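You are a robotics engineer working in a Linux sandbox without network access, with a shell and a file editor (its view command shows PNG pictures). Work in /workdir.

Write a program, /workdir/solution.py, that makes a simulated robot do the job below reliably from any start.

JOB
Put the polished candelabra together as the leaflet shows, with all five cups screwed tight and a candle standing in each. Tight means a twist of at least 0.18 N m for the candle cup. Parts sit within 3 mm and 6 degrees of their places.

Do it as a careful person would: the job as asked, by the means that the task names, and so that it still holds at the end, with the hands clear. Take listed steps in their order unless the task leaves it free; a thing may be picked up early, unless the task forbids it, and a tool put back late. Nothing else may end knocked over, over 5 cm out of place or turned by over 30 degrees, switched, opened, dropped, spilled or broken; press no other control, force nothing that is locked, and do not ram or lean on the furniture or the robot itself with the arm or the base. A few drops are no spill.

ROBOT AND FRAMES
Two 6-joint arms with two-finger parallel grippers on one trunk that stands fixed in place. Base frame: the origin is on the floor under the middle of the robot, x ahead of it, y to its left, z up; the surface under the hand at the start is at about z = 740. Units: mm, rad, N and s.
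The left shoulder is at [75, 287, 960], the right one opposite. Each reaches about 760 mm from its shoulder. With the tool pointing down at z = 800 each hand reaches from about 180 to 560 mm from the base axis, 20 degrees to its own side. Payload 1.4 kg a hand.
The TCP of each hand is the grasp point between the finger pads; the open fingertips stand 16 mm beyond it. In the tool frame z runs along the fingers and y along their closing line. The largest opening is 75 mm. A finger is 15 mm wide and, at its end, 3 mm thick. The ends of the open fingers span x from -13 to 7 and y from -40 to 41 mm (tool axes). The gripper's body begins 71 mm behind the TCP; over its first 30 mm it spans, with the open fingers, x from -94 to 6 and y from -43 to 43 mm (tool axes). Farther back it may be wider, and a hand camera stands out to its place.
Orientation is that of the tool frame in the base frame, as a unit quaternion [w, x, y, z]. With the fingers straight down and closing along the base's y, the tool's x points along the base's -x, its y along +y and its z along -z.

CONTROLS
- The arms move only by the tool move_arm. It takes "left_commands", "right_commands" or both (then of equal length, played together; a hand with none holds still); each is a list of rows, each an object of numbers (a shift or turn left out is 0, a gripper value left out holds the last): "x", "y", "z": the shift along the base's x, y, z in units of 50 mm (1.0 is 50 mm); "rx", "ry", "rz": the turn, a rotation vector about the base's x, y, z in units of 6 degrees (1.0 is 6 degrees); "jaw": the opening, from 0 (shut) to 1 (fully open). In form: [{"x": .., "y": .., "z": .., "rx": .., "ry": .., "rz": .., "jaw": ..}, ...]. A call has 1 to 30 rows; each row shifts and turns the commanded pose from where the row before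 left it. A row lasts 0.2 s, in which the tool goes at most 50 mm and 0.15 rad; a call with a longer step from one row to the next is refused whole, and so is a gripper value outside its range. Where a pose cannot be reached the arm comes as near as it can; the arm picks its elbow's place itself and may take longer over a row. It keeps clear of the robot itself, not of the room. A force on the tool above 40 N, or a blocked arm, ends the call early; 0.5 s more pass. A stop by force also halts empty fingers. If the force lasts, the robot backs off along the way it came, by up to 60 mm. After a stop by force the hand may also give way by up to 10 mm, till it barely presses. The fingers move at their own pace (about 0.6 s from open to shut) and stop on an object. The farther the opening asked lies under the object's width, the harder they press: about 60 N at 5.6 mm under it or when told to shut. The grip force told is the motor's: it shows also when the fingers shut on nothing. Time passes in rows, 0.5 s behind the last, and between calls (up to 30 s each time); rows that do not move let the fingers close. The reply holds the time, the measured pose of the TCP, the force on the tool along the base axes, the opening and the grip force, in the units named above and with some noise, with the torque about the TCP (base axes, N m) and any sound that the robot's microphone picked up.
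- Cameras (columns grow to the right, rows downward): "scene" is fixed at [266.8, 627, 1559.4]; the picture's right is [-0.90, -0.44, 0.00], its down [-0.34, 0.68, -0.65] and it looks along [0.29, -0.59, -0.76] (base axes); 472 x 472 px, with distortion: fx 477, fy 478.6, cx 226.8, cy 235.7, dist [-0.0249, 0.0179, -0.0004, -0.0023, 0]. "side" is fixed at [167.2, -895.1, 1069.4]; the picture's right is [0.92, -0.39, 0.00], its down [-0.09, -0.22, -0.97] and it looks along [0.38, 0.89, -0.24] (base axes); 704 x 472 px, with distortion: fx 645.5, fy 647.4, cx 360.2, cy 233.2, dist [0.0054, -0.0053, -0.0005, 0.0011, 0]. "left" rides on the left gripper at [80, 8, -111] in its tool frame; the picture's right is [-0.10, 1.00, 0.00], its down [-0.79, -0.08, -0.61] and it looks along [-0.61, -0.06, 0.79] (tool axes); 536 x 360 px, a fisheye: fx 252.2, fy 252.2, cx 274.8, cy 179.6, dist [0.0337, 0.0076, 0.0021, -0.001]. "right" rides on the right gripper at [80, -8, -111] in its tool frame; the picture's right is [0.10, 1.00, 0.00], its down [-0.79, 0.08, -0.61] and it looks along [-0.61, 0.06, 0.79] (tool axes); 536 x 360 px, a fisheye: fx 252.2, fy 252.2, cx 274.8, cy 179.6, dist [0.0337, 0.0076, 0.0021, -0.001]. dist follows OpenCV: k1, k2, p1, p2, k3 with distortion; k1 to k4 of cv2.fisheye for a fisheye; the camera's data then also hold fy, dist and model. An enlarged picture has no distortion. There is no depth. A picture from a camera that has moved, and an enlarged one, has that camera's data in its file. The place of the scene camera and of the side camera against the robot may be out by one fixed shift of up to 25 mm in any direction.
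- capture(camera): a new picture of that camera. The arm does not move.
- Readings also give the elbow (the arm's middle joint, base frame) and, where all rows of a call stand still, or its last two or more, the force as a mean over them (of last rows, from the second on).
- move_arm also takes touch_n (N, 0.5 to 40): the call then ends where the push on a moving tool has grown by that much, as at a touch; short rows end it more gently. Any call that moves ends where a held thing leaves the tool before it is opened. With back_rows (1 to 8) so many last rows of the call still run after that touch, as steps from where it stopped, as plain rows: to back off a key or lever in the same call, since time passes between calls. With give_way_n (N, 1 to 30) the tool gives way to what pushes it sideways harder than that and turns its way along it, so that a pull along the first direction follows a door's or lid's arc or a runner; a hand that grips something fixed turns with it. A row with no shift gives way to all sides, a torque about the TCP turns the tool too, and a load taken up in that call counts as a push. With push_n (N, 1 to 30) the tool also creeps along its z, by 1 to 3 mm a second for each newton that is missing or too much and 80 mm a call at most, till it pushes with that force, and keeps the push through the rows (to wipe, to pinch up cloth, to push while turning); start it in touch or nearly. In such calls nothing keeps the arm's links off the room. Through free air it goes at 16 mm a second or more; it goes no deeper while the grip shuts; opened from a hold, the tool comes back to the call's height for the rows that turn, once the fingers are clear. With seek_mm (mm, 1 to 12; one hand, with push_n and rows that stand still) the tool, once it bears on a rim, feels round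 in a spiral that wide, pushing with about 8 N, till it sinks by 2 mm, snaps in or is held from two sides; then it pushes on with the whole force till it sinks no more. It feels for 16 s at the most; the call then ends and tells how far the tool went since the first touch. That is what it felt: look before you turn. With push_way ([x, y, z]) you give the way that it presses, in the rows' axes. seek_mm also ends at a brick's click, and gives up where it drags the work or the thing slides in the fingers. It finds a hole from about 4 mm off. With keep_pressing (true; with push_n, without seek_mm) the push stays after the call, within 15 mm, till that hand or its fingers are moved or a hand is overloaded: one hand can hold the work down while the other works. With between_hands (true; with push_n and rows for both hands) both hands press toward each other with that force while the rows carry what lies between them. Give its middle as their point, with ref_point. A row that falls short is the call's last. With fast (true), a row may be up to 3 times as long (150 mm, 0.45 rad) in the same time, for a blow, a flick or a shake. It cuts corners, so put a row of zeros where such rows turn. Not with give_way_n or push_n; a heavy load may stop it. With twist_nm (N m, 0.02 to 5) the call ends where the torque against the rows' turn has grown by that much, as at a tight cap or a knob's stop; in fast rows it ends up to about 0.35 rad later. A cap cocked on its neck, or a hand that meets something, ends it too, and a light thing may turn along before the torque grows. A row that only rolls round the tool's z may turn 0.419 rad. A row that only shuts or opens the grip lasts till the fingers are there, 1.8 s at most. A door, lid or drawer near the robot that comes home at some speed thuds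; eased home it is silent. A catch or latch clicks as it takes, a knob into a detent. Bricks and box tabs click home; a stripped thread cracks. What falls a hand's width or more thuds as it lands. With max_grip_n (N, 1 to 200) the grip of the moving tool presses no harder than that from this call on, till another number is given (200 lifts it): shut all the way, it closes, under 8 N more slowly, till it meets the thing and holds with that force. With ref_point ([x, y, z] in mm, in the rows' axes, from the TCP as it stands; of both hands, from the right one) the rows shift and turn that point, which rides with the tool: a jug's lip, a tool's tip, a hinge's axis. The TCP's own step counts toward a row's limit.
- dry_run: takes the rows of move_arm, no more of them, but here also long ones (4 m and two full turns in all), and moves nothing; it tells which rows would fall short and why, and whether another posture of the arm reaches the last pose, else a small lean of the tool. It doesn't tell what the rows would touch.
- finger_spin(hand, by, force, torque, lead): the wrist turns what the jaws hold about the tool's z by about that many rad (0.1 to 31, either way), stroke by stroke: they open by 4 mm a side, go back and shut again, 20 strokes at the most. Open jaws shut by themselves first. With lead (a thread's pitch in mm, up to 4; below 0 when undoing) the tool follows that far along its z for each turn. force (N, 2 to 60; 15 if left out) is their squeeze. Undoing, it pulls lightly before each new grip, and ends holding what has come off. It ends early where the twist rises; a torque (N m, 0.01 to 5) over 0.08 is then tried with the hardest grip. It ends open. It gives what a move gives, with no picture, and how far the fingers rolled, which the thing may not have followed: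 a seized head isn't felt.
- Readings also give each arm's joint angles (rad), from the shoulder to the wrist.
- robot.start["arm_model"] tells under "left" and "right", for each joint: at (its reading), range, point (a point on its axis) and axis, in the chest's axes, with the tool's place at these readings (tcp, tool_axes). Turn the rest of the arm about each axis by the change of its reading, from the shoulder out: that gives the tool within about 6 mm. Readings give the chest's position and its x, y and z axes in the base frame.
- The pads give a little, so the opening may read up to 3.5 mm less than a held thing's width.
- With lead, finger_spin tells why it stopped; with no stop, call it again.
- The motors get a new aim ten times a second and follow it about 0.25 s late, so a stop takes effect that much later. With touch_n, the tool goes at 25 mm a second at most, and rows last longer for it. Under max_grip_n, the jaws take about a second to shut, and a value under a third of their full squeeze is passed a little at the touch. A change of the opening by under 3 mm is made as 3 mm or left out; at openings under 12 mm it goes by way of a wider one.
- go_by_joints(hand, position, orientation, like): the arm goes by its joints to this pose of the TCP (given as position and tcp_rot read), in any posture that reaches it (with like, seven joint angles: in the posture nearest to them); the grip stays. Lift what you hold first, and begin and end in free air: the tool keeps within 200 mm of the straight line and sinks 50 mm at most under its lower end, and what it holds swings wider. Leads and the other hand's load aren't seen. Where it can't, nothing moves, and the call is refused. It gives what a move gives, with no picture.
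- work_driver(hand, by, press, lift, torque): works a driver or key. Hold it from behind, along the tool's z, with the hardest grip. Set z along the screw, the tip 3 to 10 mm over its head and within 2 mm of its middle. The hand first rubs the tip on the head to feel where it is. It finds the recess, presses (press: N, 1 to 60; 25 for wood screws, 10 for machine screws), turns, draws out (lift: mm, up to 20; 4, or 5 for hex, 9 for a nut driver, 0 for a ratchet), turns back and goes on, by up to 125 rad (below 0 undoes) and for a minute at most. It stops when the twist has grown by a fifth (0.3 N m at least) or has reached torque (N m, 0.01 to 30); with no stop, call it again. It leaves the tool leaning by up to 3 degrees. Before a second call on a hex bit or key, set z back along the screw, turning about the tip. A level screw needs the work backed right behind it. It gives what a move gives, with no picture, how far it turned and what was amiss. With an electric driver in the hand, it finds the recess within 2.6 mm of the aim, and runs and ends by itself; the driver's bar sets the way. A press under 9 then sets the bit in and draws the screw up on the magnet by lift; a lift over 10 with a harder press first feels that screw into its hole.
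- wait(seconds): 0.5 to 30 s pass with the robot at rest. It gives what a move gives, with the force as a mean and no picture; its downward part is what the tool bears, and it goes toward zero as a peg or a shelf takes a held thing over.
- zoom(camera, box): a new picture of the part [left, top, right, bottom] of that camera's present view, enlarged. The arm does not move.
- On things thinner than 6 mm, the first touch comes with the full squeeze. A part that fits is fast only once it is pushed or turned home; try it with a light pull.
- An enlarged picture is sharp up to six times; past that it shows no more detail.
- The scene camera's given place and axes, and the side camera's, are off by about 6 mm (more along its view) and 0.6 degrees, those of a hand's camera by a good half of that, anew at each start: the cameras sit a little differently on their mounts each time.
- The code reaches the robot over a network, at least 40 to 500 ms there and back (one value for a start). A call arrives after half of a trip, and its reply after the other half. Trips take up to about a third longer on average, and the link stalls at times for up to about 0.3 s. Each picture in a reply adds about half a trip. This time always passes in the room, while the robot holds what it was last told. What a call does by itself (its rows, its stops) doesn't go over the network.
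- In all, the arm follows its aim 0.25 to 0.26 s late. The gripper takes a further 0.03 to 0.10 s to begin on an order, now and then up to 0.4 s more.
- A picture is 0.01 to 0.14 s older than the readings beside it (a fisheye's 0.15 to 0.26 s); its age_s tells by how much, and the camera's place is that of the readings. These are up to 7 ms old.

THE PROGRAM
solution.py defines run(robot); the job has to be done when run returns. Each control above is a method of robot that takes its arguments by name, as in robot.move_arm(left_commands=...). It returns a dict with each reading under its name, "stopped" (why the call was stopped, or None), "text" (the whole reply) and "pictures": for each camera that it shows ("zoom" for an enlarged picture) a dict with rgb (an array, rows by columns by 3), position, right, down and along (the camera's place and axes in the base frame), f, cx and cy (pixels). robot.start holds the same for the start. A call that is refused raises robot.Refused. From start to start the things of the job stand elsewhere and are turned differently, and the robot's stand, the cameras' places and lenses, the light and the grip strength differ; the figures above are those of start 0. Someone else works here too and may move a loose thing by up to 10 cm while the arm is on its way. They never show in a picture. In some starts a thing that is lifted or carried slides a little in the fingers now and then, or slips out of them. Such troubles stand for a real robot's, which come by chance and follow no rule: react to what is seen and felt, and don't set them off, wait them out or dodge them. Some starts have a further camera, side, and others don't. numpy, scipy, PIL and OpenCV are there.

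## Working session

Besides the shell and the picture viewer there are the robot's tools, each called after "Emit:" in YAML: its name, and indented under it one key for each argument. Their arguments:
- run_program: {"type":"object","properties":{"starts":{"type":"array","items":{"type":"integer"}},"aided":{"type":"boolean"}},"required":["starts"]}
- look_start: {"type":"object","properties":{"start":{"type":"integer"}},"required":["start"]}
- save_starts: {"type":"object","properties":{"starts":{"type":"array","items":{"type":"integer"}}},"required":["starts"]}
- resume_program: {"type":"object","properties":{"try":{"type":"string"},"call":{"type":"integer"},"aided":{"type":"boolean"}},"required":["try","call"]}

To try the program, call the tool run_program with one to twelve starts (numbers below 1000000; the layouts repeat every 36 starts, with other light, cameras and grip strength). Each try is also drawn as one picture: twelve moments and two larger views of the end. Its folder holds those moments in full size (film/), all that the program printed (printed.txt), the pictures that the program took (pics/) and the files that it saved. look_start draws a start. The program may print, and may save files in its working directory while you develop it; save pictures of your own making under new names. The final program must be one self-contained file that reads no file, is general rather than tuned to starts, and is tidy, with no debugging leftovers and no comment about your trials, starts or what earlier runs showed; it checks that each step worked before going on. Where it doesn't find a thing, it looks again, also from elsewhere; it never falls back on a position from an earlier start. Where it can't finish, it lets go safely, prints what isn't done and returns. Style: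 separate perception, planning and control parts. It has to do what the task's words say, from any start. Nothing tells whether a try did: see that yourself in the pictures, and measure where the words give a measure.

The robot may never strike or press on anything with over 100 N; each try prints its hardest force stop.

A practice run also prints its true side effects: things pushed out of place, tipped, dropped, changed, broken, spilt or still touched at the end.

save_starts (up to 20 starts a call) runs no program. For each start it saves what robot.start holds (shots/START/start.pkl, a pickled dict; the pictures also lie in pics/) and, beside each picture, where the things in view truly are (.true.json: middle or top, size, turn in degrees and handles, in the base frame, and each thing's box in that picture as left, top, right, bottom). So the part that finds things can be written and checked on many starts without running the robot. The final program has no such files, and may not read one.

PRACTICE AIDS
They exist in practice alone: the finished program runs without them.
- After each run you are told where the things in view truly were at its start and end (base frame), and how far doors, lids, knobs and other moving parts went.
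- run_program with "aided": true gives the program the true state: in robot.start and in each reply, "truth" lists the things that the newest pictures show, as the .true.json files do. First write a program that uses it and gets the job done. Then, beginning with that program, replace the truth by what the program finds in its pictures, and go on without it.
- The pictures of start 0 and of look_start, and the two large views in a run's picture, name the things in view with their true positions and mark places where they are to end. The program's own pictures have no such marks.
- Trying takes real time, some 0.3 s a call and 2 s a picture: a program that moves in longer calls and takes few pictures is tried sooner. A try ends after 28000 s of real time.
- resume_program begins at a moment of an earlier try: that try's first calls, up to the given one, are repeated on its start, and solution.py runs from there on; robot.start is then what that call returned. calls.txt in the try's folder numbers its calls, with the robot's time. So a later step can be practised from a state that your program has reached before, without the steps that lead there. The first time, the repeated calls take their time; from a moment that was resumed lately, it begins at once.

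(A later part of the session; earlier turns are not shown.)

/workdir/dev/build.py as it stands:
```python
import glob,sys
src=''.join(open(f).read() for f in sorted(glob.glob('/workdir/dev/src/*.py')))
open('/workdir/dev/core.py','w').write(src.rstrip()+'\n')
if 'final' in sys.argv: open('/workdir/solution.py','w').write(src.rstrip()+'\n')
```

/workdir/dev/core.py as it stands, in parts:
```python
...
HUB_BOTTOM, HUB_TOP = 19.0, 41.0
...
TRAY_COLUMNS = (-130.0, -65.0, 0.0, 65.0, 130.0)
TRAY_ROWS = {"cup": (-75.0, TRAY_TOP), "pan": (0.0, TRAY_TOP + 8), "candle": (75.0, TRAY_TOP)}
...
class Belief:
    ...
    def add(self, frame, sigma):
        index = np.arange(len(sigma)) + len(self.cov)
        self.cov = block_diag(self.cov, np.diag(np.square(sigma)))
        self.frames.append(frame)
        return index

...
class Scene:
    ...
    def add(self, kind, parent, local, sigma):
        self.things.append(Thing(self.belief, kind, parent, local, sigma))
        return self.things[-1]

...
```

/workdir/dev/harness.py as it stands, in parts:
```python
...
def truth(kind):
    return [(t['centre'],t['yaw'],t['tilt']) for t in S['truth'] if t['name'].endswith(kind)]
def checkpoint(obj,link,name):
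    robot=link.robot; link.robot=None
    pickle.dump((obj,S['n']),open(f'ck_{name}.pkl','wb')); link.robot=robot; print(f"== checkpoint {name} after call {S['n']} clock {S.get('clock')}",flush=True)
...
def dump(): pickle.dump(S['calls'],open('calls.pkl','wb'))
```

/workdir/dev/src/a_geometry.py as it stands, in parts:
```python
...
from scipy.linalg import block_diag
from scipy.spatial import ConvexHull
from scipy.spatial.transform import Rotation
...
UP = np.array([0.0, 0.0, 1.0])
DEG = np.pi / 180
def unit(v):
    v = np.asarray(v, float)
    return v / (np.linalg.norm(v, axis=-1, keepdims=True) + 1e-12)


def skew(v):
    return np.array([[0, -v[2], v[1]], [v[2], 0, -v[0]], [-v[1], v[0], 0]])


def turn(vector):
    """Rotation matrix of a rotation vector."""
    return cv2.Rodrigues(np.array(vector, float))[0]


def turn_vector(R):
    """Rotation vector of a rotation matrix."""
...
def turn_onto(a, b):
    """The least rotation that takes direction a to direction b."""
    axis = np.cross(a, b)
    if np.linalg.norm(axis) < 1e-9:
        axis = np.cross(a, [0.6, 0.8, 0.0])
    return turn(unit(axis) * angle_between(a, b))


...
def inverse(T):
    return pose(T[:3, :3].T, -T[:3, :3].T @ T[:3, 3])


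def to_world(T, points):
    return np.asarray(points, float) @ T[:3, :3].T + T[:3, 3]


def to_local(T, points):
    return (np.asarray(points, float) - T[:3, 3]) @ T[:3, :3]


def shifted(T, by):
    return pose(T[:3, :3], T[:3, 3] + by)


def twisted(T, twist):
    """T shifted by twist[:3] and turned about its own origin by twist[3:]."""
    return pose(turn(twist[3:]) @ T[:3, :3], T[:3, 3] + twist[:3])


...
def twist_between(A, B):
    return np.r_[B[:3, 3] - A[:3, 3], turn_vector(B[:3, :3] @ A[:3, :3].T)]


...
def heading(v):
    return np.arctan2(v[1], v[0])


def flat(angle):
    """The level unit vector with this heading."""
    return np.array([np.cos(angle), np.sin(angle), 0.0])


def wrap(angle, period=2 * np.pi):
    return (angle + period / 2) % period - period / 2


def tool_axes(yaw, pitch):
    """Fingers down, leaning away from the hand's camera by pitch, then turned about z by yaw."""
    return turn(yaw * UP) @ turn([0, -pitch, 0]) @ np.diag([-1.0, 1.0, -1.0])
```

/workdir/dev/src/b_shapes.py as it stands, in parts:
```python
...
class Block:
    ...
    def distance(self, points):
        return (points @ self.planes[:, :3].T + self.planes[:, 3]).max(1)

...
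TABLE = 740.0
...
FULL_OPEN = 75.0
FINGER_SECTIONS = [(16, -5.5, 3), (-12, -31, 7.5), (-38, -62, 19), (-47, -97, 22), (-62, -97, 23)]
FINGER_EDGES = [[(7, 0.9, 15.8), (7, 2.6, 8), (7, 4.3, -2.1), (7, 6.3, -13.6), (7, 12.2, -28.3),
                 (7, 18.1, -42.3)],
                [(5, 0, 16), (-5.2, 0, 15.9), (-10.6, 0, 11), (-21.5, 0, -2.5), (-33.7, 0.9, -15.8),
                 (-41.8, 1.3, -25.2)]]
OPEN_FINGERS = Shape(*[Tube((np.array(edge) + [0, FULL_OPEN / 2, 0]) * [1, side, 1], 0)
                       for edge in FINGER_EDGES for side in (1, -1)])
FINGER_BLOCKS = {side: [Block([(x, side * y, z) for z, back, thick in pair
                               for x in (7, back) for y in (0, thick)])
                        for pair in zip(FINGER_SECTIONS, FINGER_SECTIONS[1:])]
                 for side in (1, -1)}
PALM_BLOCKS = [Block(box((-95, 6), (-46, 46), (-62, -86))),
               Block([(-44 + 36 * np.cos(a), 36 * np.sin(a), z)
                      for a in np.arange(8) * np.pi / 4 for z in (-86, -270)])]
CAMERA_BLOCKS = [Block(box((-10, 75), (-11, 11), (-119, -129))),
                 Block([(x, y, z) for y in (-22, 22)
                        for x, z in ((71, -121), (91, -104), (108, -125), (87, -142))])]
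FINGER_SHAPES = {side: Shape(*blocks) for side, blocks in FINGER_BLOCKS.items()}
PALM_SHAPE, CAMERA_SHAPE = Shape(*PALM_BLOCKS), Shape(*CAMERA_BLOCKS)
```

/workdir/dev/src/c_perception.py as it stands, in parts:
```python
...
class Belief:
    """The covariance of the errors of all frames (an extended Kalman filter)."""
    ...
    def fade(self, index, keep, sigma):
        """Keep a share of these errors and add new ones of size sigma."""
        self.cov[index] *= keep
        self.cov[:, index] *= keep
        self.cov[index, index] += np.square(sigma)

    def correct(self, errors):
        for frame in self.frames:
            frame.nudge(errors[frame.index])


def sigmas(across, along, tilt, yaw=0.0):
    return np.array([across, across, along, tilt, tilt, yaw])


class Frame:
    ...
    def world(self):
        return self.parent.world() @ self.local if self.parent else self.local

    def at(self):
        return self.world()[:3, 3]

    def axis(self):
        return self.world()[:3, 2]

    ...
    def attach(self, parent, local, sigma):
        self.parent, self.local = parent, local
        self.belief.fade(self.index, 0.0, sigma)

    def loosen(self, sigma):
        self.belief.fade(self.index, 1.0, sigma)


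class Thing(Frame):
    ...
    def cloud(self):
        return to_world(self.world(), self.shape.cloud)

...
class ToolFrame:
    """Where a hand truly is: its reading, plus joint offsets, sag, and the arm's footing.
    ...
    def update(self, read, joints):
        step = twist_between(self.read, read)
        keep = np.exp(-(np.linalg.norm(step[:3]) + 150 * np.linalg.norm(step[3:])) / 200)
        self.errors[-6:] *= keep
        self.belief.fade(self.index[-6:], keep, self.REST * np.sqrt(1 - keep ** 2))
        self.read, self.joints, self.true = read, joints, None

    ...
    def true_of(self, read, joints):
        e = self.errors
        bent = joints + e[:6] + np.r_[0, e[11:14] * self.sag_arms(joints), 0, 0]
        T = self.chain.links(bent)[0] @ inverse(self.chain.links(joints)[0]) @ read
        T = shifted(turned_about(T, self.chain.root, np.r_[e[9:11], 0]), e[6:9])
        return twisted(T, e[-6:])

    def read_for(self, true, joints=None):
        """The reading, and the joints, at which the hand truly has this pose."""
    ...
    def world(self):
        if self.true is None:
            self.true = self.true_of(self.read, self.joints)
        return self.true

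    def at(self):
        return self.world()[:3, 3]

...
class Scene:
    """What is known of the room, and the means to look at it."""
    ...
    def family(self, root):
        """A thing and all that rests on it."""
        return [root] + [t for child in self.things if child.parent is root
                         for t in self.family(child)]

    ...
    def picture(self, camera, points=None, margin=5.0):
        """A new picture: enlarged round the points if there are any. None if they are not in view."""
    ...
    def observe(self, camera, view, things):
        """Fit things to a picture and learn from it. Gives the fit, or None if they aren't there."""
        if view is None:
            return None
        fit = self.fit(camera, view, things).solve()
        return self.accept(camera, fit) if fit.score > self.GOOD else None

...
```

```bash
cd /workdir && python3 - <<'EOF'
import re
p='dev/src/a_geometry.py'; s=open(p).read()
s=s.replace("from scipy.spatial import ConvexHull","from scipy.spatial import ConvexHull, cKDTree")
s=s.replace('''    return turn(yaw * UP) @ turn([0, -pitch, 0]) @ np.diag([-1.0, 1.0, -1.0])
''','''    return turn(yaw * UP) @ turn([0, -pitch, 0]) @ np.diag([-1.0, 1.0, -1.0])


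def tool_yaw(T):
    return heading(np.cross(T[:3, 1], UP))
''')
open(p,'w').write(s)
p='dev/src/b_shapes.py'; s=open(p).read()
s=s.replace('''FINGER_EDGES = [[(7, 0.9, 15.8), (7, 2.6, 8), (7, 4.3, -2.1), (7, 6.3, -13.6), (7, 12.2, -28.3),
                 (7, 18.1, -42.3)],
                [(5, 0, 16), (-5.2, 0, 15.9), (-10.6, 0, 11), (-21.5, 0, -2.5), (-33.7, 0.9, -15.8),
                 (-41.8, 1.3, -25.2)]]''','''FINGER_EDGES = [[(7.9, 0.9, 13.6), (8, 2.6, 5.8), (8, 4.3, -4.3), (8.1, 6.3, -15.8),
                 (8.2, 12.2, -30.5), (8.3, 18.1, -44.5)],
                [(5.9, 0, 13.8), (-4.3, 0, 13.7), (-9.7, 0, 8.7), (-20.5, 0, -4.8),
                 (-32.6, 0.9, -18.2), (-40.6, 1.3, -27.7)]]''')
open(p,'w').write(s)
p='dev/src/c_perception.py'; s=open(p).read()
s=s.replace('''    def correct(self, errors):
        for frame''','''    def replace(self, index, J):
        """These errors become J @ (all errors)."""
        rows = J @ self.cov
        block = rows @ J.T
        self.cov[index], self.cov[:, index] = rows, rows.T
        self.cov[np.ix_(index, index)] = block

    def measure(self, J, miss, sigma):
        """Learn that J @ (all errors) is miss, give or take sigma."""
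        gain = self.cov @ J / (J @ self.cov @ J + sigma ** 2)
        self.cov -= np.outer(gain, J @ self.cov)
        self.correct(gain * miss)

    def correct(self, errors):
        for frame''')
s=s.replace('''    def loosen(self, sigma):
        self.belief.fade(self.index, 1.0, sigma)
''','''    def hand_over(self, parent):
        """Stay in place, as sure as before, but from now on ride with another frame."""
        T, J = self.world(), self.jacobian(self.at())
        if parent:
            axes = parent.world()[:3, :3].T
            J = block_diag(axes, axes) @ (J - parent.jacobian(self.at()))
            T = inverse(parent.world()) @ T
        self.belief.replace(self.index, J)
        self.parent, self.local = parent, T

    def loosen(self, sigma):
        self.belief.fade(self.index, 1.0, sigma)

    def set_offset(self, k, value, sigma):
        """Something has pushed the frame to this coordinate along its parent's axis k."""
        self.local[k, 3] = value
        self.belief.fade(self.index[k:k + 1], 0.0, sigma)
''')
open(p,'w').write(s)
EOF
cat > dev/src/d_planning.py <<'EOF'
# ======================================================================================
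# Planning: reach, clearance, grasps and paths
# ======================================================================================

MOVING_JOINTS = [0, 1, 3, 4, 5, 6]
STAND_FRONT, STAND_TOP = 152.0, 857.0
FINGERTIP = 16.0


class Chain:
    """The kinematics of one arm."""

    def __init__(self, start, side):
        model, chest = start["arm_model"][side], np.array(start["chest position"])
        self.zero = np.array(model["at"])[MOVING_JOINTS]
        self.limits = np.array(model["range"])[MOVING_JOINTS]
        self.points = np.array(model["point"])[MOVING_JOINTS] + chest
        self.axes = unit(np.array(model["axis"])[MOVING_JOINTS])
        self.skews = np.array([skew(axis) for axis in self.axes])
        axes = Rotation.from_matrix(np.array(model["tool_axes"]).T).as_matrix()
        self.tool = pose(axes, np.array(model["tcp"]) + chest)
        self.root = self.points[0]

    def links(self, joints):
        """The tool's pose, and a point and the direction of each joint's axis."""
        angles = (joints - self.zero)[:, None, None]
        turns = np.eye(3) + np.sin(angles) * self.skews + (1 - np.cos(angles)) * (self.skews @ self.skews)
        R, t = np.eye(3), np.zeros(3)
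        points, axes = np.empty((6, 3)), np.empty((6, 3))
        for k in range(6):
            points[k], axes[k] = R @ self.points[k] + t, R @ self.axes[k]
            R = R @ turns[k]
            t = points[k] - R @ self.points[k]
        return pose(R, t) @ self.tool, points, axes

    def jacobian(self, joints):
        T, points, axes = self.links(joints)
        return T, np.vstack([np.cross(axes, T[:3, 3] - points).T, axes.T])

    def solve(self, goal, joints):
        """The joints for a pose, found from those given, and by how much they miss it."""
        size = np.array([1, 1, 1, 200, 200, 200])
        for _ in range(16):
            T, J = self.jacobian(joints)
            miss, J = twist_between(T, goal) * size, J * size[:, None]
            if np.linalg.norm(miss) < 0.02:
                break
            step = np.linalg.solve(J.T @ J + 9 * np.eye(6), J.T @ miss)
            joints = joints + step * min(1, 0.6 / np.abs(step).max())
            joints[2] = max(joints[2], 0.25)
        joints = np.r_[joints[:5], wrap(joints[5])]
        return joints, np.linalg.norm(miss)

    def ease(self, joints):
        """How far, in rad, the arm is from a joint's end or from being stretched out."""
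        return min((joints - self.limits[:, 0]).min(), (self.limits[:, 1] - joints).min(),
                   (joints[2] - 0.4) / 2)

    def bearing(self, point):
        return heading(point - self.root)

    def blend(self, A, B, share):
        """A pose part way from A to B; the tool turns the way round that the wrist can."""
        a, b = (self.bearing(T[:3, 3]) + wrap(tool_yaw(T) - self.bearing(T[:3, 3])) for T in (A, B))
        lean = turn_vector(turn((a - b) * UP) @ B[:3, :3] @ A[:3, :3].T)
        return pose(turn(share * (b - a) * UP) @ turn(share * lean) @ A[:3, :3],
                    A[:3, 3] + share * (B[:3, 3] - A[:3, 3]))

    def between(self, A, B, step):
        """Poses after A, up to and with B."""
        yaws = [wrap(tool_yaw(T) - self.bearing(T[:3, 3])) for T in (A, B)]
        twist = twist_between(A, B)
        angle = max(abs(yaws[1] - yaws[0]), np.linalg.norm(twist[3:]))
        count = int(max(np.linalg.norm(twist[:3]), 120 * angle) / step) + 1
        return [self.blend(A, B, (k + 1) / count) for k in range(count)]


def reach(hand, poses):
    """The least ease of an arm over some true poses; negative if one is out of reach."""
    frame, least = hand.frame, np.inf
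    joints, read, true = frame.joints, frame.read, frame.world()
    for T in poses:
        for _ in range(2):
            read = twisted(T, twist_between(true, read))
            joints, miss = frame.chain.solve(read, joints)
            if miss > 1:
                return -1.0
            true = frame.true_of(read, joints)
        least = min(least, frame.chain.ease(joints))
        if least < 0:
            break
    return least


class Obstacles:
    """The surfaces of some things, the table and the robot's stand, to keep clear of."""

    def __init__(self, things):
        self.points = np.vstack([thing.cloud() for thing in things] + [np.zeros((1, 3))])
        self.tree = cKDTree(self.points)

    @staticmethod
    def room(points):
        stand = np.maximum(points[:, 0] - STAND_FRONT, points[:, 2] - STAND_TOP)
        return min(points[:, 2].min() - TABLE, stand.min())

    def to_points(self, points):
        return min(self.room(points), self.tree.query(points, distance_upper_bound=40)[0].min())

    def to_hand(self, T, width, tips=True):
        """Distance from a gripper. Without tips, the fingers' ends may come down to the table."""
        blocks = [(block, 0) for block in PALM_BLOCKS + CAMERA_BLOCKS]
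        blocks += [(block, side * width / 2) for side in (1, -1) for block in FINGER_BLOCKS[side]]
        corners = np.vstack([block.cloud + [0, y, 0] for block, y in blocks])
        least = self.room(to_world(T, corners if tips else corners[corners[:, 2] < 0]))
        local = to_local(T, self.points)
        local = local[(np.abs(local - [5, 0, -110]) < [135, 90, 155]).all(1)]
        if len(local):
            least = min(least, min(block.distance(local - [0, y, 0]).min() for block, y in blocks))
        return least


def route(hand, goal, obstacles, margin=14.0):
    """Poses that take a hand, and what it holds, to a goal: the shortest clear way of a few."""
    chain, start, width = hand.frame.chain, hand.pose(), hand.value("width")
    load = hand.held and to_local(start, hand.held.cloud()[::3])

    def room(T):
        gap = obstacles.to_hand(T, width)
        return min(gap, obstacles.to_points(to_world(T, load))) if hand.held else gap

    ends = [(T[:3, 3], room(T) - 1.5) for T in (start, goal)]
    low = min(start[2, 3], goal[2, 3])
    ways = [[start, goal]]
    for shares in ((0, 1), (0, 0.6), (0.4, 1), (0.3, 0.7)):
        for height in low + np.arange(0, 241, 20):
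            for aside in (0, -60, -120, 60):
                vias = [chain.blend(start, goal, share) for share in shares]
                ways.append([start] + [
                    shifted(T, max(0, height - T[2, 3]) * UP
                            + (0 < share < 1) * aside * flat(chain.bearing(T[:3, 3])))
                    for T, share in zip(vias, shares)] + [goal])
    ways.sort(key=lambda way: np.linalg.norm(np.diff([T[:3, 3] for T in way], axis=0), axis=1).sum())
    for least in (margin, margin / 3):
        for way in ways:
            legs = [leg for leg in zip(way, way[1:]) if not np.allclose(*leg)]
            poses = [T for A, B in legs for T in chain.between(A, B, 15)]
            if (all(room(T) > min([least] + [gap + 0.15 * np.linalg.norm(T[:3, 3] - end)
                                             for end, gap in ends]) for T in poses[1::2] + poses[::2])
                    and reach(hand, way[1:-1]) > 0.02 and reach(hand, poses[::3]) > 0.01):
                return [T for A, B in legs for T in chain.between(A, B, 30)]
    return None


class Grip:
    """How one kind of thing is taken.

    tip: where on its axis the fingers end; pitches: the tool's leans that suit it, the best
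    first; width, force: of the hold; lift: how far up it is free of what it stands in.
    """

    def __init__(self, tip, pitches, width, force, lift):
        self.tip, self.pitches = tip, np.array(pitches) * DEG
        self.width, self.force, self.lift = width, force, lift
        self.opening = min(FULL_OPEN, width + 16)

    def tool(self, origin, yaw, pitch):
        R = tool_axes(yaw, pitch)
        return pose(R, origin + self.tip * UP - FINGERTIP * R[:, 2])


GRIPS = {
    "foot": Grip(98, (25, 35, 45), 8, 60, 8),
    "collar": Grip(3, (-13,), 36, 25, 15),
    "baluster": Grip(6, (-12,), 41, 30, 15),
    "cross": Grip(27, (15, 25, 35, 45), 29, 50, 15),
    "sleeve": Grip(8, (0, 15, 30), 24, 20, 15),
    "pan": Grip(0, (20, 30, 40), 49, 15, 16),
    "cup": Grip(16, (0,), 30, 25, 15),
    "candle": Grip(52, (25, 35, 45), 21, 12, 22),
}
WRIST_YAWS = np.arange(-105, 106, 10) * DEG


def best_yaw(hand, grip, origin, pitch, rise, obstacles, yaws=None):
    """The yaw at which a hand best goes up and down over a place, and how good that is."""
    bearing = hand.frame.chain.bearing(origin)
    options = []
    for yaw in bearing + WRIST_YAWS if yaws is None else yaws:
        poses = [grip.tool(origin + height * UP, yaw, pitch) for height in (0, rise / 2, rise)]
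        gap = min(obstacles.to_hand(T, grip.opening, tips=False) for T in poses)
        if gap > 1.5:
            options.append((min(gap, 14) / 14 - 0.15 * abs(wrap(yaw - bearing)), yaw, poses))
    best = (-np.inf, None)
    for worth, yaw, poses in sorted(options, key=lambda option: -option[0]):
        if worth > best[0]:
            ease = reach(hand, poses[::-2])
            worth -= 4 * max(0, 0.2 - ease)
            if ease > 0.03 and worth > best[0]:
                best = (worth, yaw)
    return best


EOF
cat > dev/src/e_control.py <<'EOF'
# ======================================================================================
# Control: the link to the robot and the hands' moves
# ======================================================================================

class Trouble(Exception):
    """A step did not work."""


class Link:
    """Passes calls to the robot and hands each new reading to the hands."""

    def __init__(self, robot):
        self.robot, self.start, self.reading = robot, robot.start, robot.start
        self.hands = []

    def call(self, name, **arguments):
        reply = getattr(self.robot, name)(**arguments)
        if "left_position" in reply:
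            self.reading = reply
            for hand in self.hands:
                hand.frame.update(*hand.readings())
        return reply


class Hand:
    def __init__(self, link, belief, side):
        self.link, self.side = link, side
        self.frame = ToolFrame(belief, Chain(link.start, side), *self.readings())
        self.fingers = Thing(belief, "fingers", self.frame, pose(),
                             [0.5, 0.15, 0.8, 0.004, 0.004, 0.002], OPEN_FINGERS)
        self.held = None
        link.hands.append(self)

    def value(self, name):
        return self.link.reading[f"{self.side}_{name}"]

    def readings(self):
        w, x, y, z = self.value("tcp_rot")
        return (pose(Rotation.from_quat([x, y, z, w]).as_matrix(), self.value("position")),
                np.array(self.value("joint angles"))[MOVING_JOINTS])

    def pose(self):
        return self.frame.world()

    def shapes(self, with_camera=True):
        T, half = self.pose(), self.value("width") / 2
        shapes = [(FINGER_SHAPES[side], shifted(T, side * half * T[:3, 1])) for side in (1, -1)]
        return shapes + [(PALM_SHAPE, T)] + [(CAMERA_SHAPE, T)] * with_camera

    def send(self, twists, jaw=None, **options):
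        """Play twists, one to a row. Gives the reason if the call was stopped."""
        rows = [dict(zip(("x", "y", "z", "rx", "ry", "rz"),
                         map(float, np.r_[t[:3] / 50, t[3:] / (6 * DEG)]))) for t in twists]
        if jaw is not None:
            rows[0]["jaw"] = float(np.clip(jaw / FULL_OPEN, 0, 1))
        for k in range(0, len(rows), 30):
            reply = self.link.call("move_arm", **{f"{self.side}_commands": rows[k:k + 30]},
                                   **options)
            if reply["stopped"]:
                return reply["stopped"]
        return None

    def move(self, *goals, step=35.0, jaw=None, **options):
        """Go through true poses on straight lines, by at most step mm a row."""
        twists, here = [], self.frame.read
        joints = self.frame.joints
        for goal in goals:
            read, joints = self.frame.read_for(goal, joints)
            twist = twist_between(here, read)
            count = int(max(np.linalg.norm(twist[:3]), 250 * np.linalg.norm(twist[3:])) / step) + 1
            twists += [twist / count] * count
            here = read
        if len(twists) > 1:
            twists = ([twists[0] * 0.35, twists[0] * 0.65] + twists[1:-1]
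                      + [twists[-1] * 0.65, twists[-1] * 0.35])
        return self.send(twists, jaw, **options)

    def settle(self, goal, within=0.4, tries=5):
        """Correct what the joints' friction leaves. Gives the remaining miss in mm."""
        for attempt in range(tries + 1):
            miss = twist_between(self.pose(), goal)
            size = max(np.linalg.norm(miss[:2]), abs(miss[2]) / 2, 40 * np.linalg.norm(miss[3:]))
            if size < within or attempt == tries:
                return size
            self.move(goal)

    def open(self, width=FULL_OPEN):
        self.send([np.zeros(6)], jaw=width)

    def grip(self, force):
        self.send([np.zeros(6)], jaw=0, max_grip_n=force)
        return self.value("width")

    def carrying(self, point, axis, yaw):
        """The tool's pose, with this yaw, that has the held thing at a point and along an axis."""
        T = self.held.world()
        R = turn_onto(T[:3, 2], axis)
        R = turn(wrap(yaw - tool_yaw(pose(R) @ self.pose())) * axis) @ R
        return pose(R @ T[:3, :3], point) @ inverse(T) @ self.pose()


EOF
python3 dev/build.py; python3 /tmp/t7.py | cut -c1-220; python3 - <<'EOF'
import json,glob
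f=glob.glob('/workdir/shots/0/pics/*side*.true.json')[0]
for t in json.load(open(f))[:30] if isinstance(json.load(open(f)),list) else [json.load(open(f))]: print(str(t)[:900])
EOF
```

```text
0 left 0.58/1 0.61/2 0.61/1 0.76/3 0.51/1 0.57/1 0.56/2 0.68/3 0.61/1 0.66/3 0.59/1 0.72/2 0.54/2 0.65/2 0.56/2 0.70/3 0.49/1 0.64/2 0.58/1 0.65/3 0.55/1 0.71/2 0.59/2 0.70/1 0.55/1 0.64/3
    q [ 0.06  0.07 -0.12 -0.99  0.5   1.87] base [-5.16  0.52 -2.31] [ 0.09 -0.47] sag [0.18 0.05 0.08] fingers [-0.74  0.04 -1.45] [ 0.39  0.02 -0.08]
0 right 0.59/0 0.72/3 0.68/1 0.78/3 0.65/1 0.79/2 0.69/3 0.77/2 0.66/1 0.76/3 0.61/1 0.74/2 0.72/2 0.78/2 0.64/2 0.77/2 0.69/1 0.74/2 0.66/2 0.78/2 0.61/1 0.74/2 0.67/2 0.79/1 0.60/2 0.75/1
    q [ 0.38  0.38 -0.07  2.91  1.54 -2.09] base [12.42  3.7  -1.8 ] [-0.37 -0.72] sag [0.21 0.12 0.39] fingers [ 0.49 -0.11  1.24] [-0.19 -0.12 -0.35]
18.375574588775635
2 left 0.68/1 0.71/3 0.66/2 0.79/3 0.62/1 0.69/2 0.63/1 0.78/2 0.71/1 0.79/3 0.63/4 0.78/2 0.64/2 0.76/2 0.67/1 0.78/2 0.62/3 0.73/3 0.67/2 0.81/2 0.72/2 0.82/2 0.68/1 0.78/2 0.64/2 0.74/3
    q [ 0.01  0.05 -0.08  2.27  1.7  -1.06] base [ 9.3  -4.83 -4.99] [-0.01 -0.9 ] sag [0.3  0.23 0.19] fingers [-0.53 -0.25 -0.18] [ 0.21  0.11 -0.02]
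2 right 0.61/1 0.70/4 0.58/1 0.71/2 0.65/1 0.76/2 0.61/2 0.73/2 0.52/1 0.69/3 0.69/1 0.77/2 0.61/2 0.74/2 0.64/1 0.73/3 0.55/1 0.72/2 0.54/1 0.69/3 0.53/1 0.69/1 0.61/2 0.74/2 0.52/2 0.71/2
    q [ 0.38  0.55  0.17 -1.93  1.01  0.26] base [-6.58 -0.39  0.07] [-0.16 -1.06] sag [0.12 0.06 0.22] fingers [0.13 0.11 1.2 ] [-0.36 -0.06 -0.24]
18.30372643470764
7 left 0.68/1 0.74/2 0.67/1 0.79/3 0.66/2 0.80/3 0.73/1 0.83/2 0.66/1 0.78/2 0.66/1 0.77/3 0.70/1 0.78/3 0.67/2 0.84/1 0.64/1 0.73/2 0.63/1 0.79/2 0.66/1 0.81/2 0.71/1 0.84/2 0.57/1 0.75/3
    q [-0.09  0.39 -0.29 -1.13  0.28 -2.47] base [-5.11 -2.53 -3.22] [-0.15 -0.71] sag [0.17 0.15 0.04] fingers [-0.2   0.46 -1.51] [0.4  0.05 0.35]
7 right 0.67/1 0.78/3 0.65/1 0.77/2 0.70/1 0.79/3 0.65/1 0.77/2 0.72/1 0.80/3 0.68/2 0.79/2 0.69/1 0.78/3 0.63/1 0.78/3 0.69/1 0.79/2 0.68/4 0.81/1 0.66/1 0.76/2 0.75/1 0.78/2 0.67/2 0.80/2
    q [-0.15 -0.11 -0.29 -2.66 -0.16 -3.21] base [-14.28   1.22  -4.24] [-0.03 -0.59] sag [ 0.23 -0.31  0.14] fingers [ 0.19  0.05 -0.36] [-0.42 -0.07 -0.2 ]
19.235206127166748
12 left 0.69/1 0.70/2 0.70/1 0.83/3 0.62/1 0.71/2 0.68/2 0.74/2 0.66/3 0.81/2 0.68/1 0.79/4 0.64/1 0.75/2 0.64/1 0.78/3 0.61/1 0.77/2 0.67/2 0.81/2 0.70/2 0.84/1 0.66/1 0.76/3 0.68/1 0.73/2
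    q [-0.29  0.34 -0.37  1.71 -0.36  0.32] base [ 5.5  -0.24 -3.91] [-0.12 -0.52] sag [0.21 0.01 0.26] fingers [-0.19  0.27 -1.  ] [0.09 0.03 0.25]
12 right 0.56/0 0.71/3 0.63/1 0.76/2 0.62/1 0.76/2 0.66/1 0.76/2 0.63/1 0.75/2 0.56/1 0.73/1 0.68/2 0.77/2 0.62/2 0.75/2 0.65/2 0.74/2 0.59/1 0.75/3 0.56/1 0.73/1 0.53/3 0.73/1 0.62/2 0.75/2
    q [ 0.04 -0.37  0.02  3.18  0.19  0.54] base [13.4  -0.23 -3.54] [-0.06 -0.12] sag [0.18 0.04 0.21] fingers [ 0.77 -0.07  0.61] [-0.26 -0.04 -0.05]
19.333784103393555
{'time_s': 0.0, 'things': [{'name': 'candelabra foot', 'centre': [560.0, 41.0, 816.0], 'size': [112.0, 112.0, 153.0], 'yaw': -106.0, 'tilt': 0, 'foot_top_z': [740.0, 893.0], 'box': [325, 179, 384, 283]}, {'name': 'brass collar', 'centre': [337.0, 119.0, 750.0], 'size': [36.0, 34.0, 20.0], 'yaw': -128.0, 'tilt': 0, 'foot_top_z': [740.0, 760.0], 'box': [200, 260, 224, 278]}, {'name': 'brass baluster', 'centre': [418.0, 253.0, 761.0], 'size': [41.0, 39.0, 42.0], 'yaw': -80.0, 'tilt': 0, 'foot_top_z': [740.0, 782.0], 'box': [231, 225, 255, 251]}, {'name': 'brass sleeve', 'centre': [361.0, 270.0, 757.0], 'size': [23.0, 22.0, 34.0], 'yaw': -60.0, 'tilt': 0, 'foot_top_z': [740.0, 774.0], 'box': [203, 230, 217, 251]}, {'name': 'brass arm cross', 'centre': [573.0, 294.0, 765.0], 'size': [190.0, 190.0, 50.0], 'yaw': -63.0, 'tilt': 0, 'foot_top_z': [740.0, 789.0], 'box': [279, 204, 353, 242]}, {'na
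```

```bash
cd /workdir && cat > /tmp/t8.py <<'EOF'
import sys; sys.path.insert(0,'/workdir/dev')
from harness import *
import json,glob,prof0
im=np.full((3*330,6*250,3),255,np.uint8)
for s in range(18):
    th={}
    for f in glob.glob(f'/workdir/shots/{s}/pics/*.true.json'):
        for t in json.load(open(f))['things']: th[t['name'],tuple(t['centre'])]=t
    L=sorted(th.values(),key=lambda t:-t['centre'][1]); W=prof0.world(L)
    P={k:W[k][1][:2,3] for k in W}
    cups=to_world(W['tray'][1],[(x,y,0) for x in TRAY_COLUMNS for y in(-75,0,75)])[:,:2]
    g=np.array([(x,y) for x in range(250,360,5) for y in range(-100,140,5)],float)
    d=lambda p:np.linalg.norm(g-p,axis=1)
    m=np.c_[np.min([d(c) for c in cups],0)-150,d(P['collar'])-90,d(P['baluster'])-100,d(P['sleeve'])-130,415-d([60,-300]),410-d([60,300]),2*(g[:,0]-255)]
    k=m.min(1).argmax(); print(s,g[k],m[k].round(),{k:P[k] for k in('collar','baluster','sleeve','foot')})
    ox,oy=(s%6)*250,(s//6)*330
    px=lambda p:(int(ox+(p[0]-100)*.4),int(oy+160-p[1]*.35))
    for c in cups: cv2.circle(im,px(c),6,(0,0,200),1)
    for n,r in(('collar',18),('baluster',20),('sleeve',12),('foot',56),('cross',95)): cv2.circle(im,px(P[n]),int(r*.38),(0,120,0),1); cv2.putText(im,n[:2],px(P[n]),0,.35,(0,0,0))
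    cv2.circle(im,px(g[k]),21,(200,0,0),1); cv2.circle(im,px(g[k]),42,(200,150,150),1); cv2.putText(im,str(s),(ox+5,oy+20),0,.6,(0,0,0))
cv2.imwrite('/tmp/lay.png',im)
EOF
python3 /tmp/t8.py
```

```text
0 [275.  10.] [ 38.  35. 182. 144.  38.  49.  40.] {'collar': array([337., 119.]), 'baluster': array([418., 253.]), 'sleeve': array([361., 270.]), 'foot': array([560.,  41.])}
1 [275.   0.] [ 93. 136.  57. 158.  46.  41.  40.] {'collar': array([395., 192.]), 'baluster': array([331., 147.]), 'sleeve': array([352., 277.]), 'foot': array([468.,  48.])}
2 [270.  25.] [ 29. 142. 108. 206.  28.  64.  30.] {'collar': array([441., 182.]), 'baluster': array([366., 210.]), 'sleeve': array([419., 326.]), 'foot': array([572.,  58.])}
3 [275. -10.] [ 87.  35.  93. 113.  54.  33.  40.] {'collar': array([384.,  51.]), 'baluster': array([312., 179.]), 'sleeve': array([405., 195.]), 'foot': array([511.,  49.])}
4 [275.   0.] [ 88. 145. 188. 245.  46.  41.  40.] {'collar': array([384., 208.]), 'baluster': array([371., 272.]), 'sleeve': array([404., 352.]), 'foot': array([488.,  48.])}
5 [270. -20.] [ 70.  24. 205. 212.  65.  27.  30.] {'collar': array([338.,  72.]), 'baluster': array([420., 245.]), 'sleeve': array([389., 301.]), 'foot': array([533.,  28.])}
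6 [265.  45.] [ 16.  67. 161.  79.  14.  83.  20.] {'collar': array([358., 172.]), 'baluster': array([412., 261.]), 'sleeve': array([315., 248.]), 'foot': array([510.,  46.])}
7 [260.  35.] [  5. 114.   6.  40.  25.  78.  10.] {'collar': array([434., 141.]), 'baluster': array([313., 127.]), 'sleeve': array([337., 187.]), 'foot': array([553.,  51.])}
8 [275.   0.] [107.  45. 108.  74.  46.  41.  40.] {'collar': array([354., 109.]), 'baluster': array([335., 199.]), 'sleeve': array([399., 162.]), 'foot': array([515., -21.])}
9 [275.   0.] [ 46. 154.  78. 215.  46.  41.  40.] {'collar': array([417., 199.]), 'baluster': array([348., 162.]), 'sleeve': array([381., 328.]), 'foot': array([482.,  57.])}
10 [270.  25.] [ 25.  24. 144. 215.  28.  64.  30.] {'collar': array([341., 114.]), 'baluster': array([375., 245.]), 'sleeve': array([398., 345.]), 'foot': array([512.,  38.])}
11 [275.   0.] [109. 168.  56. 194.  46.  41.  40.] {'collar': array([495., 135.]), 'baluster': array([309., 152.]), 'sleeve': array([412., 294.]), 'foot': array([470.,  23.])}
12 [275.   0.] [ 77.  87.  80. 140.  46.  41.  40.] {'collar': array([439.,  67.]), 'baluster': array([347., 165.]), 'sleeve': array([420., 228.]), 'foot': array([554.,  -2.])}
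13 [275.  10.] [ 31.  32. 173.  96.  38.  49.  40.] {'collar': array([387.,  58.]), 'baluster': array([507., 153.]), 'sleeve': array([328., 230.]), 'foot': array([541.,  12.])}
14 [265.  20.] [ 23.  21. 120. 144.  35.  63.  20.] {'collar': array([368.,  61.]), 'baluster': array([365., 216.]), 'sleeve': array([335., 285.]), 'foot': array([484.,  41.])}
15 [275. -10.] [ 63.  34.  83. 134.  54.  33.  40.] {'collar': array([357.,  83.]), 'baluster': array([335., 163.]), 'sleeve': array([377., 233.]), 'foot': array([493.,  39.])}
16 [265.  40.] [ 19.  39.  64. 140.  18.  79.  20.] {'collar': array([358., 130.]), 'baluster': array([327., 192.]), 'sleeve': array([343., 299.]), 'foot': array([480.,  29.])}
17 [270.  20.] [ 31.  50.  96. 189.  32.  60.  30.] {'collar': array([374., 114.]), 'baluster': array([364., 192.]), 'sleeve': array([339., 331.]), 'foot': array([477.,  15.])}
```

View /tmp/lay.png

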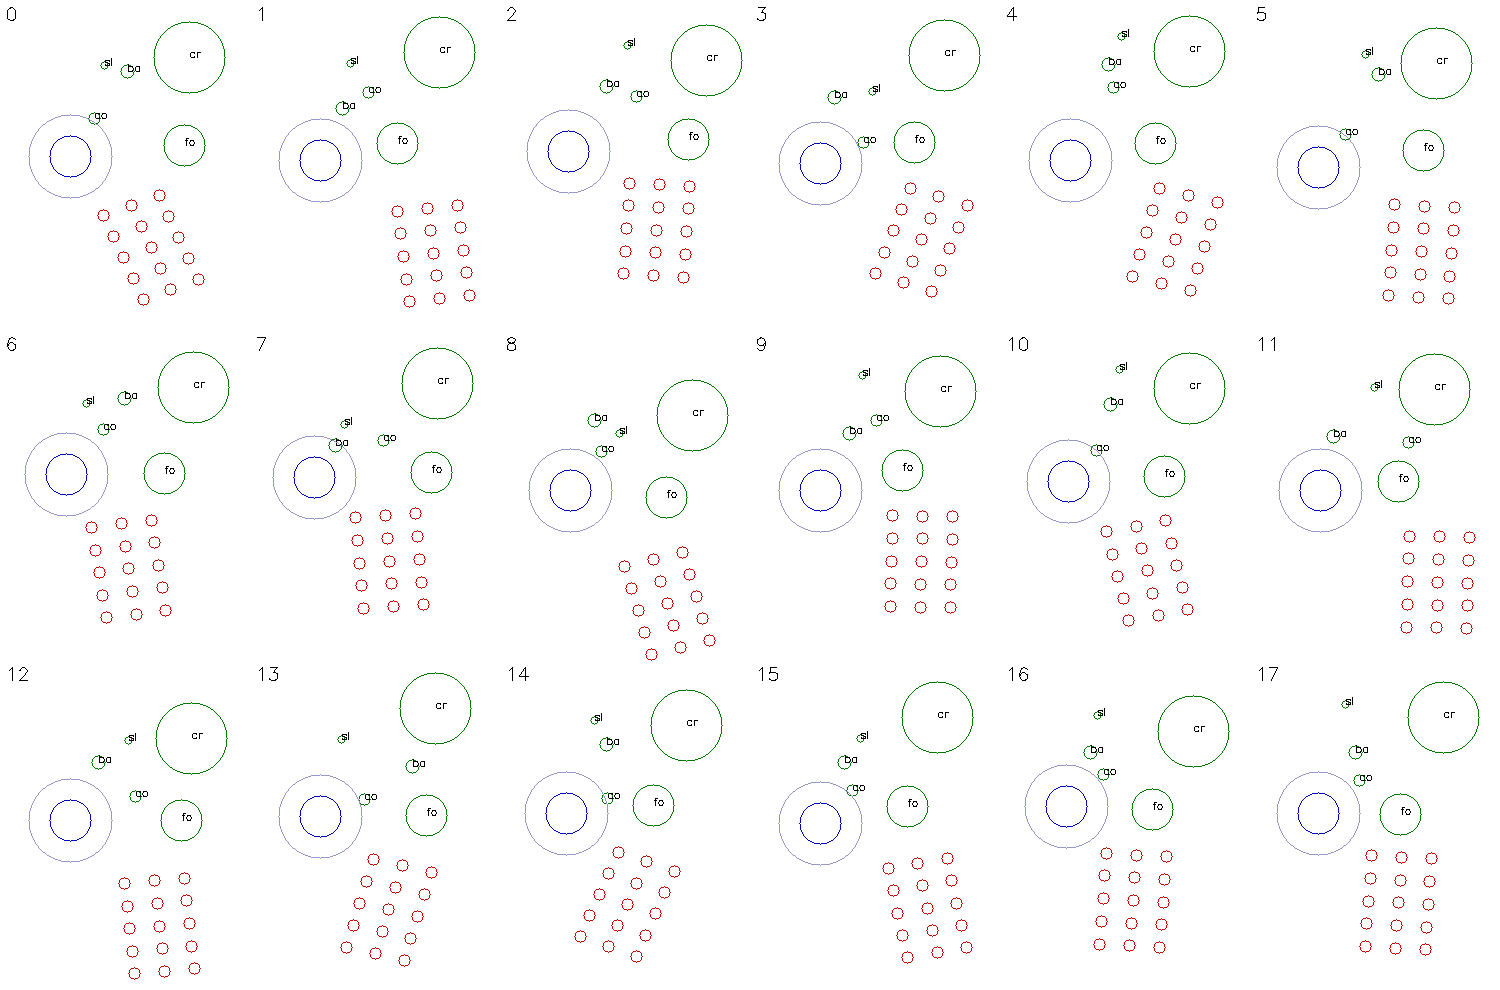

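```bash
cd /workdir && cat >> dev/src/d_planning.py <<'EOF'
def plan_transfer(hand, thing, obstacles, target, rise, target_obstacles, yaw_pairs=None):
    """The pitch and the two yaws with which a hand best takes a thing and sets it on a target."""
    grip, best = GRIPS[thing.kind], (-np.inf, None)
    for rank, pitch in enumerate(grip.pitches):
        take = best_yaw(hand, grip, thing.at(), pitch, grip.hover, obstacles, yaw_pairs)
        put = best_yaw(hand, grip, target, pitch, rise, target_obstacles) if take[1] is not None else take
        worth = min(take[0], put[0]) - 0.15 * rank
        if worth > best[0]:
            best = (worth, (pitch, take[1], put[1]))
        if best[0] > 0.75 - 0.15 * rank:
            break
    return best


def work_spot(things, roots):
    """A free place on the table that both hands reach with their fingers down."""
    grid = np.mgrid[250:360:5.0, -120:160:5.0].reshape(2, -1).T
    berth = {"collar": 90, "baluster": 100, "sleeve": 130, "cross": 200, "cup": 150, "pan": 150,
             "candle": 150}
    margins = [np.linalg.norm(grid - t.at()[:2], axis=1) - berth[t.kind]
               for t in things if t.kind in berth]
    margins += [412 - np.linalg.norm(grid - root[:2], axis=1) for root in roots]
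    margins.append(2 * (grid[:, 0] - 255))
    return np.r_[grid[np.min(margins, axis=0).argmax()], TABLE]


EOF
python3 - <<'EOF'
p='/workdir/dev/src/d_planning.py'; s=open(p).read()
s=s.replace("width, force, lift):","width, force, lift, hover):").replace("self.width, self.force, self.lift = width, force, lift","self.width, self.force, self.lift, self.hover = width, force, lift, hover")
a=s.index('GRIPS = {'); b=s.index('WRIST_YAWS')
s=s[:a]+'''GRIPS = {
    "foot": Grip(98, (25, 35, 45), 8, 60, 8, 65),
    "collar": Grip(3, (-13,), 36, 25, 15, 35),
    "baluster": Grip(6, (-12,), 41, 30, 15, 50),
    "cross": Grip(27, (15, 25, 35, 45), 29, 50, 15, 35),
    "sleeve": Grip(8, (0, 15, 30), 24, 20, 15, 42),
    "pan": Grip(0, (20, 30, 40), 49, 15, 16, 30),
    "cup": Grip(16, (15, 25), 30, 25, 15, 35),
    "candle": Grip(52, (25, 35, 45), 21, 12, 22, 50),
}
'''+s[b:]
open(p,'w').write(s)
EOF
cat > dev/src/f_job.py <<'EOF'
# ======================================================================================
# The job
# ======================================================================================

ON_TABLE = sigmas(0.0, 0.02, 0.0002)
STACK = {"collar": 22.0, "baluster": 42.0, "cross": 84.0 - HUB_BOTTOM, "sleeve": 106.0}
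STACK_TOP = 140.0


class Job:
    def __init__(self, robot):
        self.link, self.belief = Link(robot), Belief()
        self.hands = {side: Hand(self.link, self.belief, side) for side in ("left", "right")}
        self.scene = Scene(self.link, self.belief, self.hands)
        self.parts = {}

    def obstacles(self, *but):
        return Obstacles([t for t in self.scene.things if t not in but])

    def travel(self, hand, goal, jaw=None):
        way = route(hand, goal, self.obstacles(hand.held))
        if way is None:
            raise Trouble("no clear way")
        stop = hand.move(*way, jaw=jaw)
        if stop:
            raise Trouble(stop)

    def look(self, hand, things, points=None):
        return self.scene.look(self.scene.cameras[hand.side], things, points)

    def park(self, hand):
        side = 1 if hand.side == "left" else -1
        self.travel(hand, pose(tool_axes(0, 0), (250, 420 * side, 950)))

    def take(self, hand, thing, pitch, yaw):
        grip = GRIPS[thing.kind]
        self.travel(hand, grip.tool(thing.at() + grip.hover * UP, yaw, pitch), jaw=FULL_OPEN)
        thing.loosen(sigmas(1, 0, 0))
        if not self.look(hand, [thing]):
            raise Trouble("not there")
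        hand.settle(grip.tool(thing.at() + grip.hover * UP, yaw, pitch), within=1.5)
        hand.open(grip.opening)
        hand.move(grip.tool(thing.at() + 4 * UP, yaw, pitch), step=15)
        self.look(hand, [thing])
        print("settle", hand.settle(grip.tool(thing.at(), yaw, pitch), within=0.6))
        width = hand.grip(grip.force)
        thing.hand_over(hand.fingers)
        print("width", width, hand.value("grip_force"), "in hand", thing.local[:3, 3])
        hand.held = thing
        thing.set_offset(1, 0.0, 0.15)
        thing.loosen([0.4, 0.1, 0.3, 0.008, 0.015, 0.01])
        hand.move(shifted(hand.pose(), grip.lift * UP), step=10)
        self.look(hand, [thing])
        print("in hand", thing.local[:3, 3], "axis", thing.axis(), "width", hand.value("width"))

    def let_go(self, hand, parent, local, sigma, rise):
        thing, grip = hand.held, GRIPS[hand.held.kind]
        hand.open(grip.opening)
        hand.held = None
        thing.attach(parent, local, sigma)
        hand.move(shifted(hand.pose(), rise * UP), step=20)

    def fetch_foot(self):
        foot, grip = self.parts["foot"], GRIPS["foot"]
        spot = work_spot(self.scene.things, [h.frame.chain.root for h in self.hands.values()])
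        others = self.obstacles(foot)
        plans = {h: plan_transfer(h, foot, others, spot, grip.hover, others) for h in self.hands.values()}
        print("spot", spot, plans.values())
        hand = max(plans, key=lambda h: plans[h][0])
        pitch, yaw, put_yaw = plans[hand][1]
        self.take(hand, foot, pitch, yaw)
        print("force", self.link.call("wait", seconds=1)["text"])
        self.travel(hand, hand.carrying(spot + 15 * UP, UP, put_yaw))
        self.look(hand, [foot])
        hand.settle(hand.carrying(spot + 5 * UP, UP, put_yaw), within=1)
        for k in range(8):
            hand.send([np.r_[0, 0, -1.5, 0, 0, 0]])
            print(foot.at(), hand.value("wrist_force"), hand.value("torque"))
        self.let_go(hand, None, pose(at=np.r_[foot.at()[:2], TABLE]), sigmas(2, 0.02, 0.0002), grip.hover)
        self.look(hand, [foot])
        if hand.side == "right":
            self.park(hand)
EOF
cat > dev/devjob.py <<'EOF'
"dev: truth-initialised survey"
from harness import *
import prof0
def truth_survey(job):
    sc=job.scene; W=prof0.world(sorted(job.link.start['truth'],key=lambda t:-t['centre'][1]))
    for k in W: job.parts[k]=sc.add(k,None,shifted(W[k][1],[0,0,-10 if k=='tray' else 0]),sigmas(1,.02,1e-4,.01 if k in('tray','cross') else 0))
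    for k,(y,z) in TRAY_ROWS.items():
        job.parts[k]=[sc.add(k,job.parts['tray'],pose(at=(x,y,z)),sigmas(.3,.02,.003)) for x in TRAY_COLUMNS]
    for side,poses in dict(left=[(300,220,950,-10,10),(300,140,960,-60,5),(330,330,930,20,20)],right=[(300,-300,940,10,10),(330,-220,940,60,5),(330,-330,930,-30,20)]).items():
        h=job.hands[side]; cam=sc.cameras[side]
        sc.look(cam,[h.fingers])
        things=sc.family(job.parts['tray']) if side=='right' else [job.parts[k] for k in('foot','cross','collar','baluster','sleeve')]
        for x,y,z,yaw,p in poses:
            job.travel(h,pose(tool_axes(yaw*DEG,p*DEG),(x,y,z)))
            sc.observe(cam,sc.picture(cam),things); sc.look(cam,things)
        job.park(h)
EOF
cat > solution.py <<'EOF'
import sys; sys.path.insert(0,'/workdir/dev')
from devjob import *
def run(robot):
    job=Job(robot)
    try:
        truth_survey(job); checkpoint(job,job.link,'survey')
        job.fetch_foot(); checkpoint(job,job.link,'foot')
        print(job.parts['foot'].at(),truth('foot'))
    finally: dump()
EOF
python3 dev/build.py
```

```text
(no output)
```

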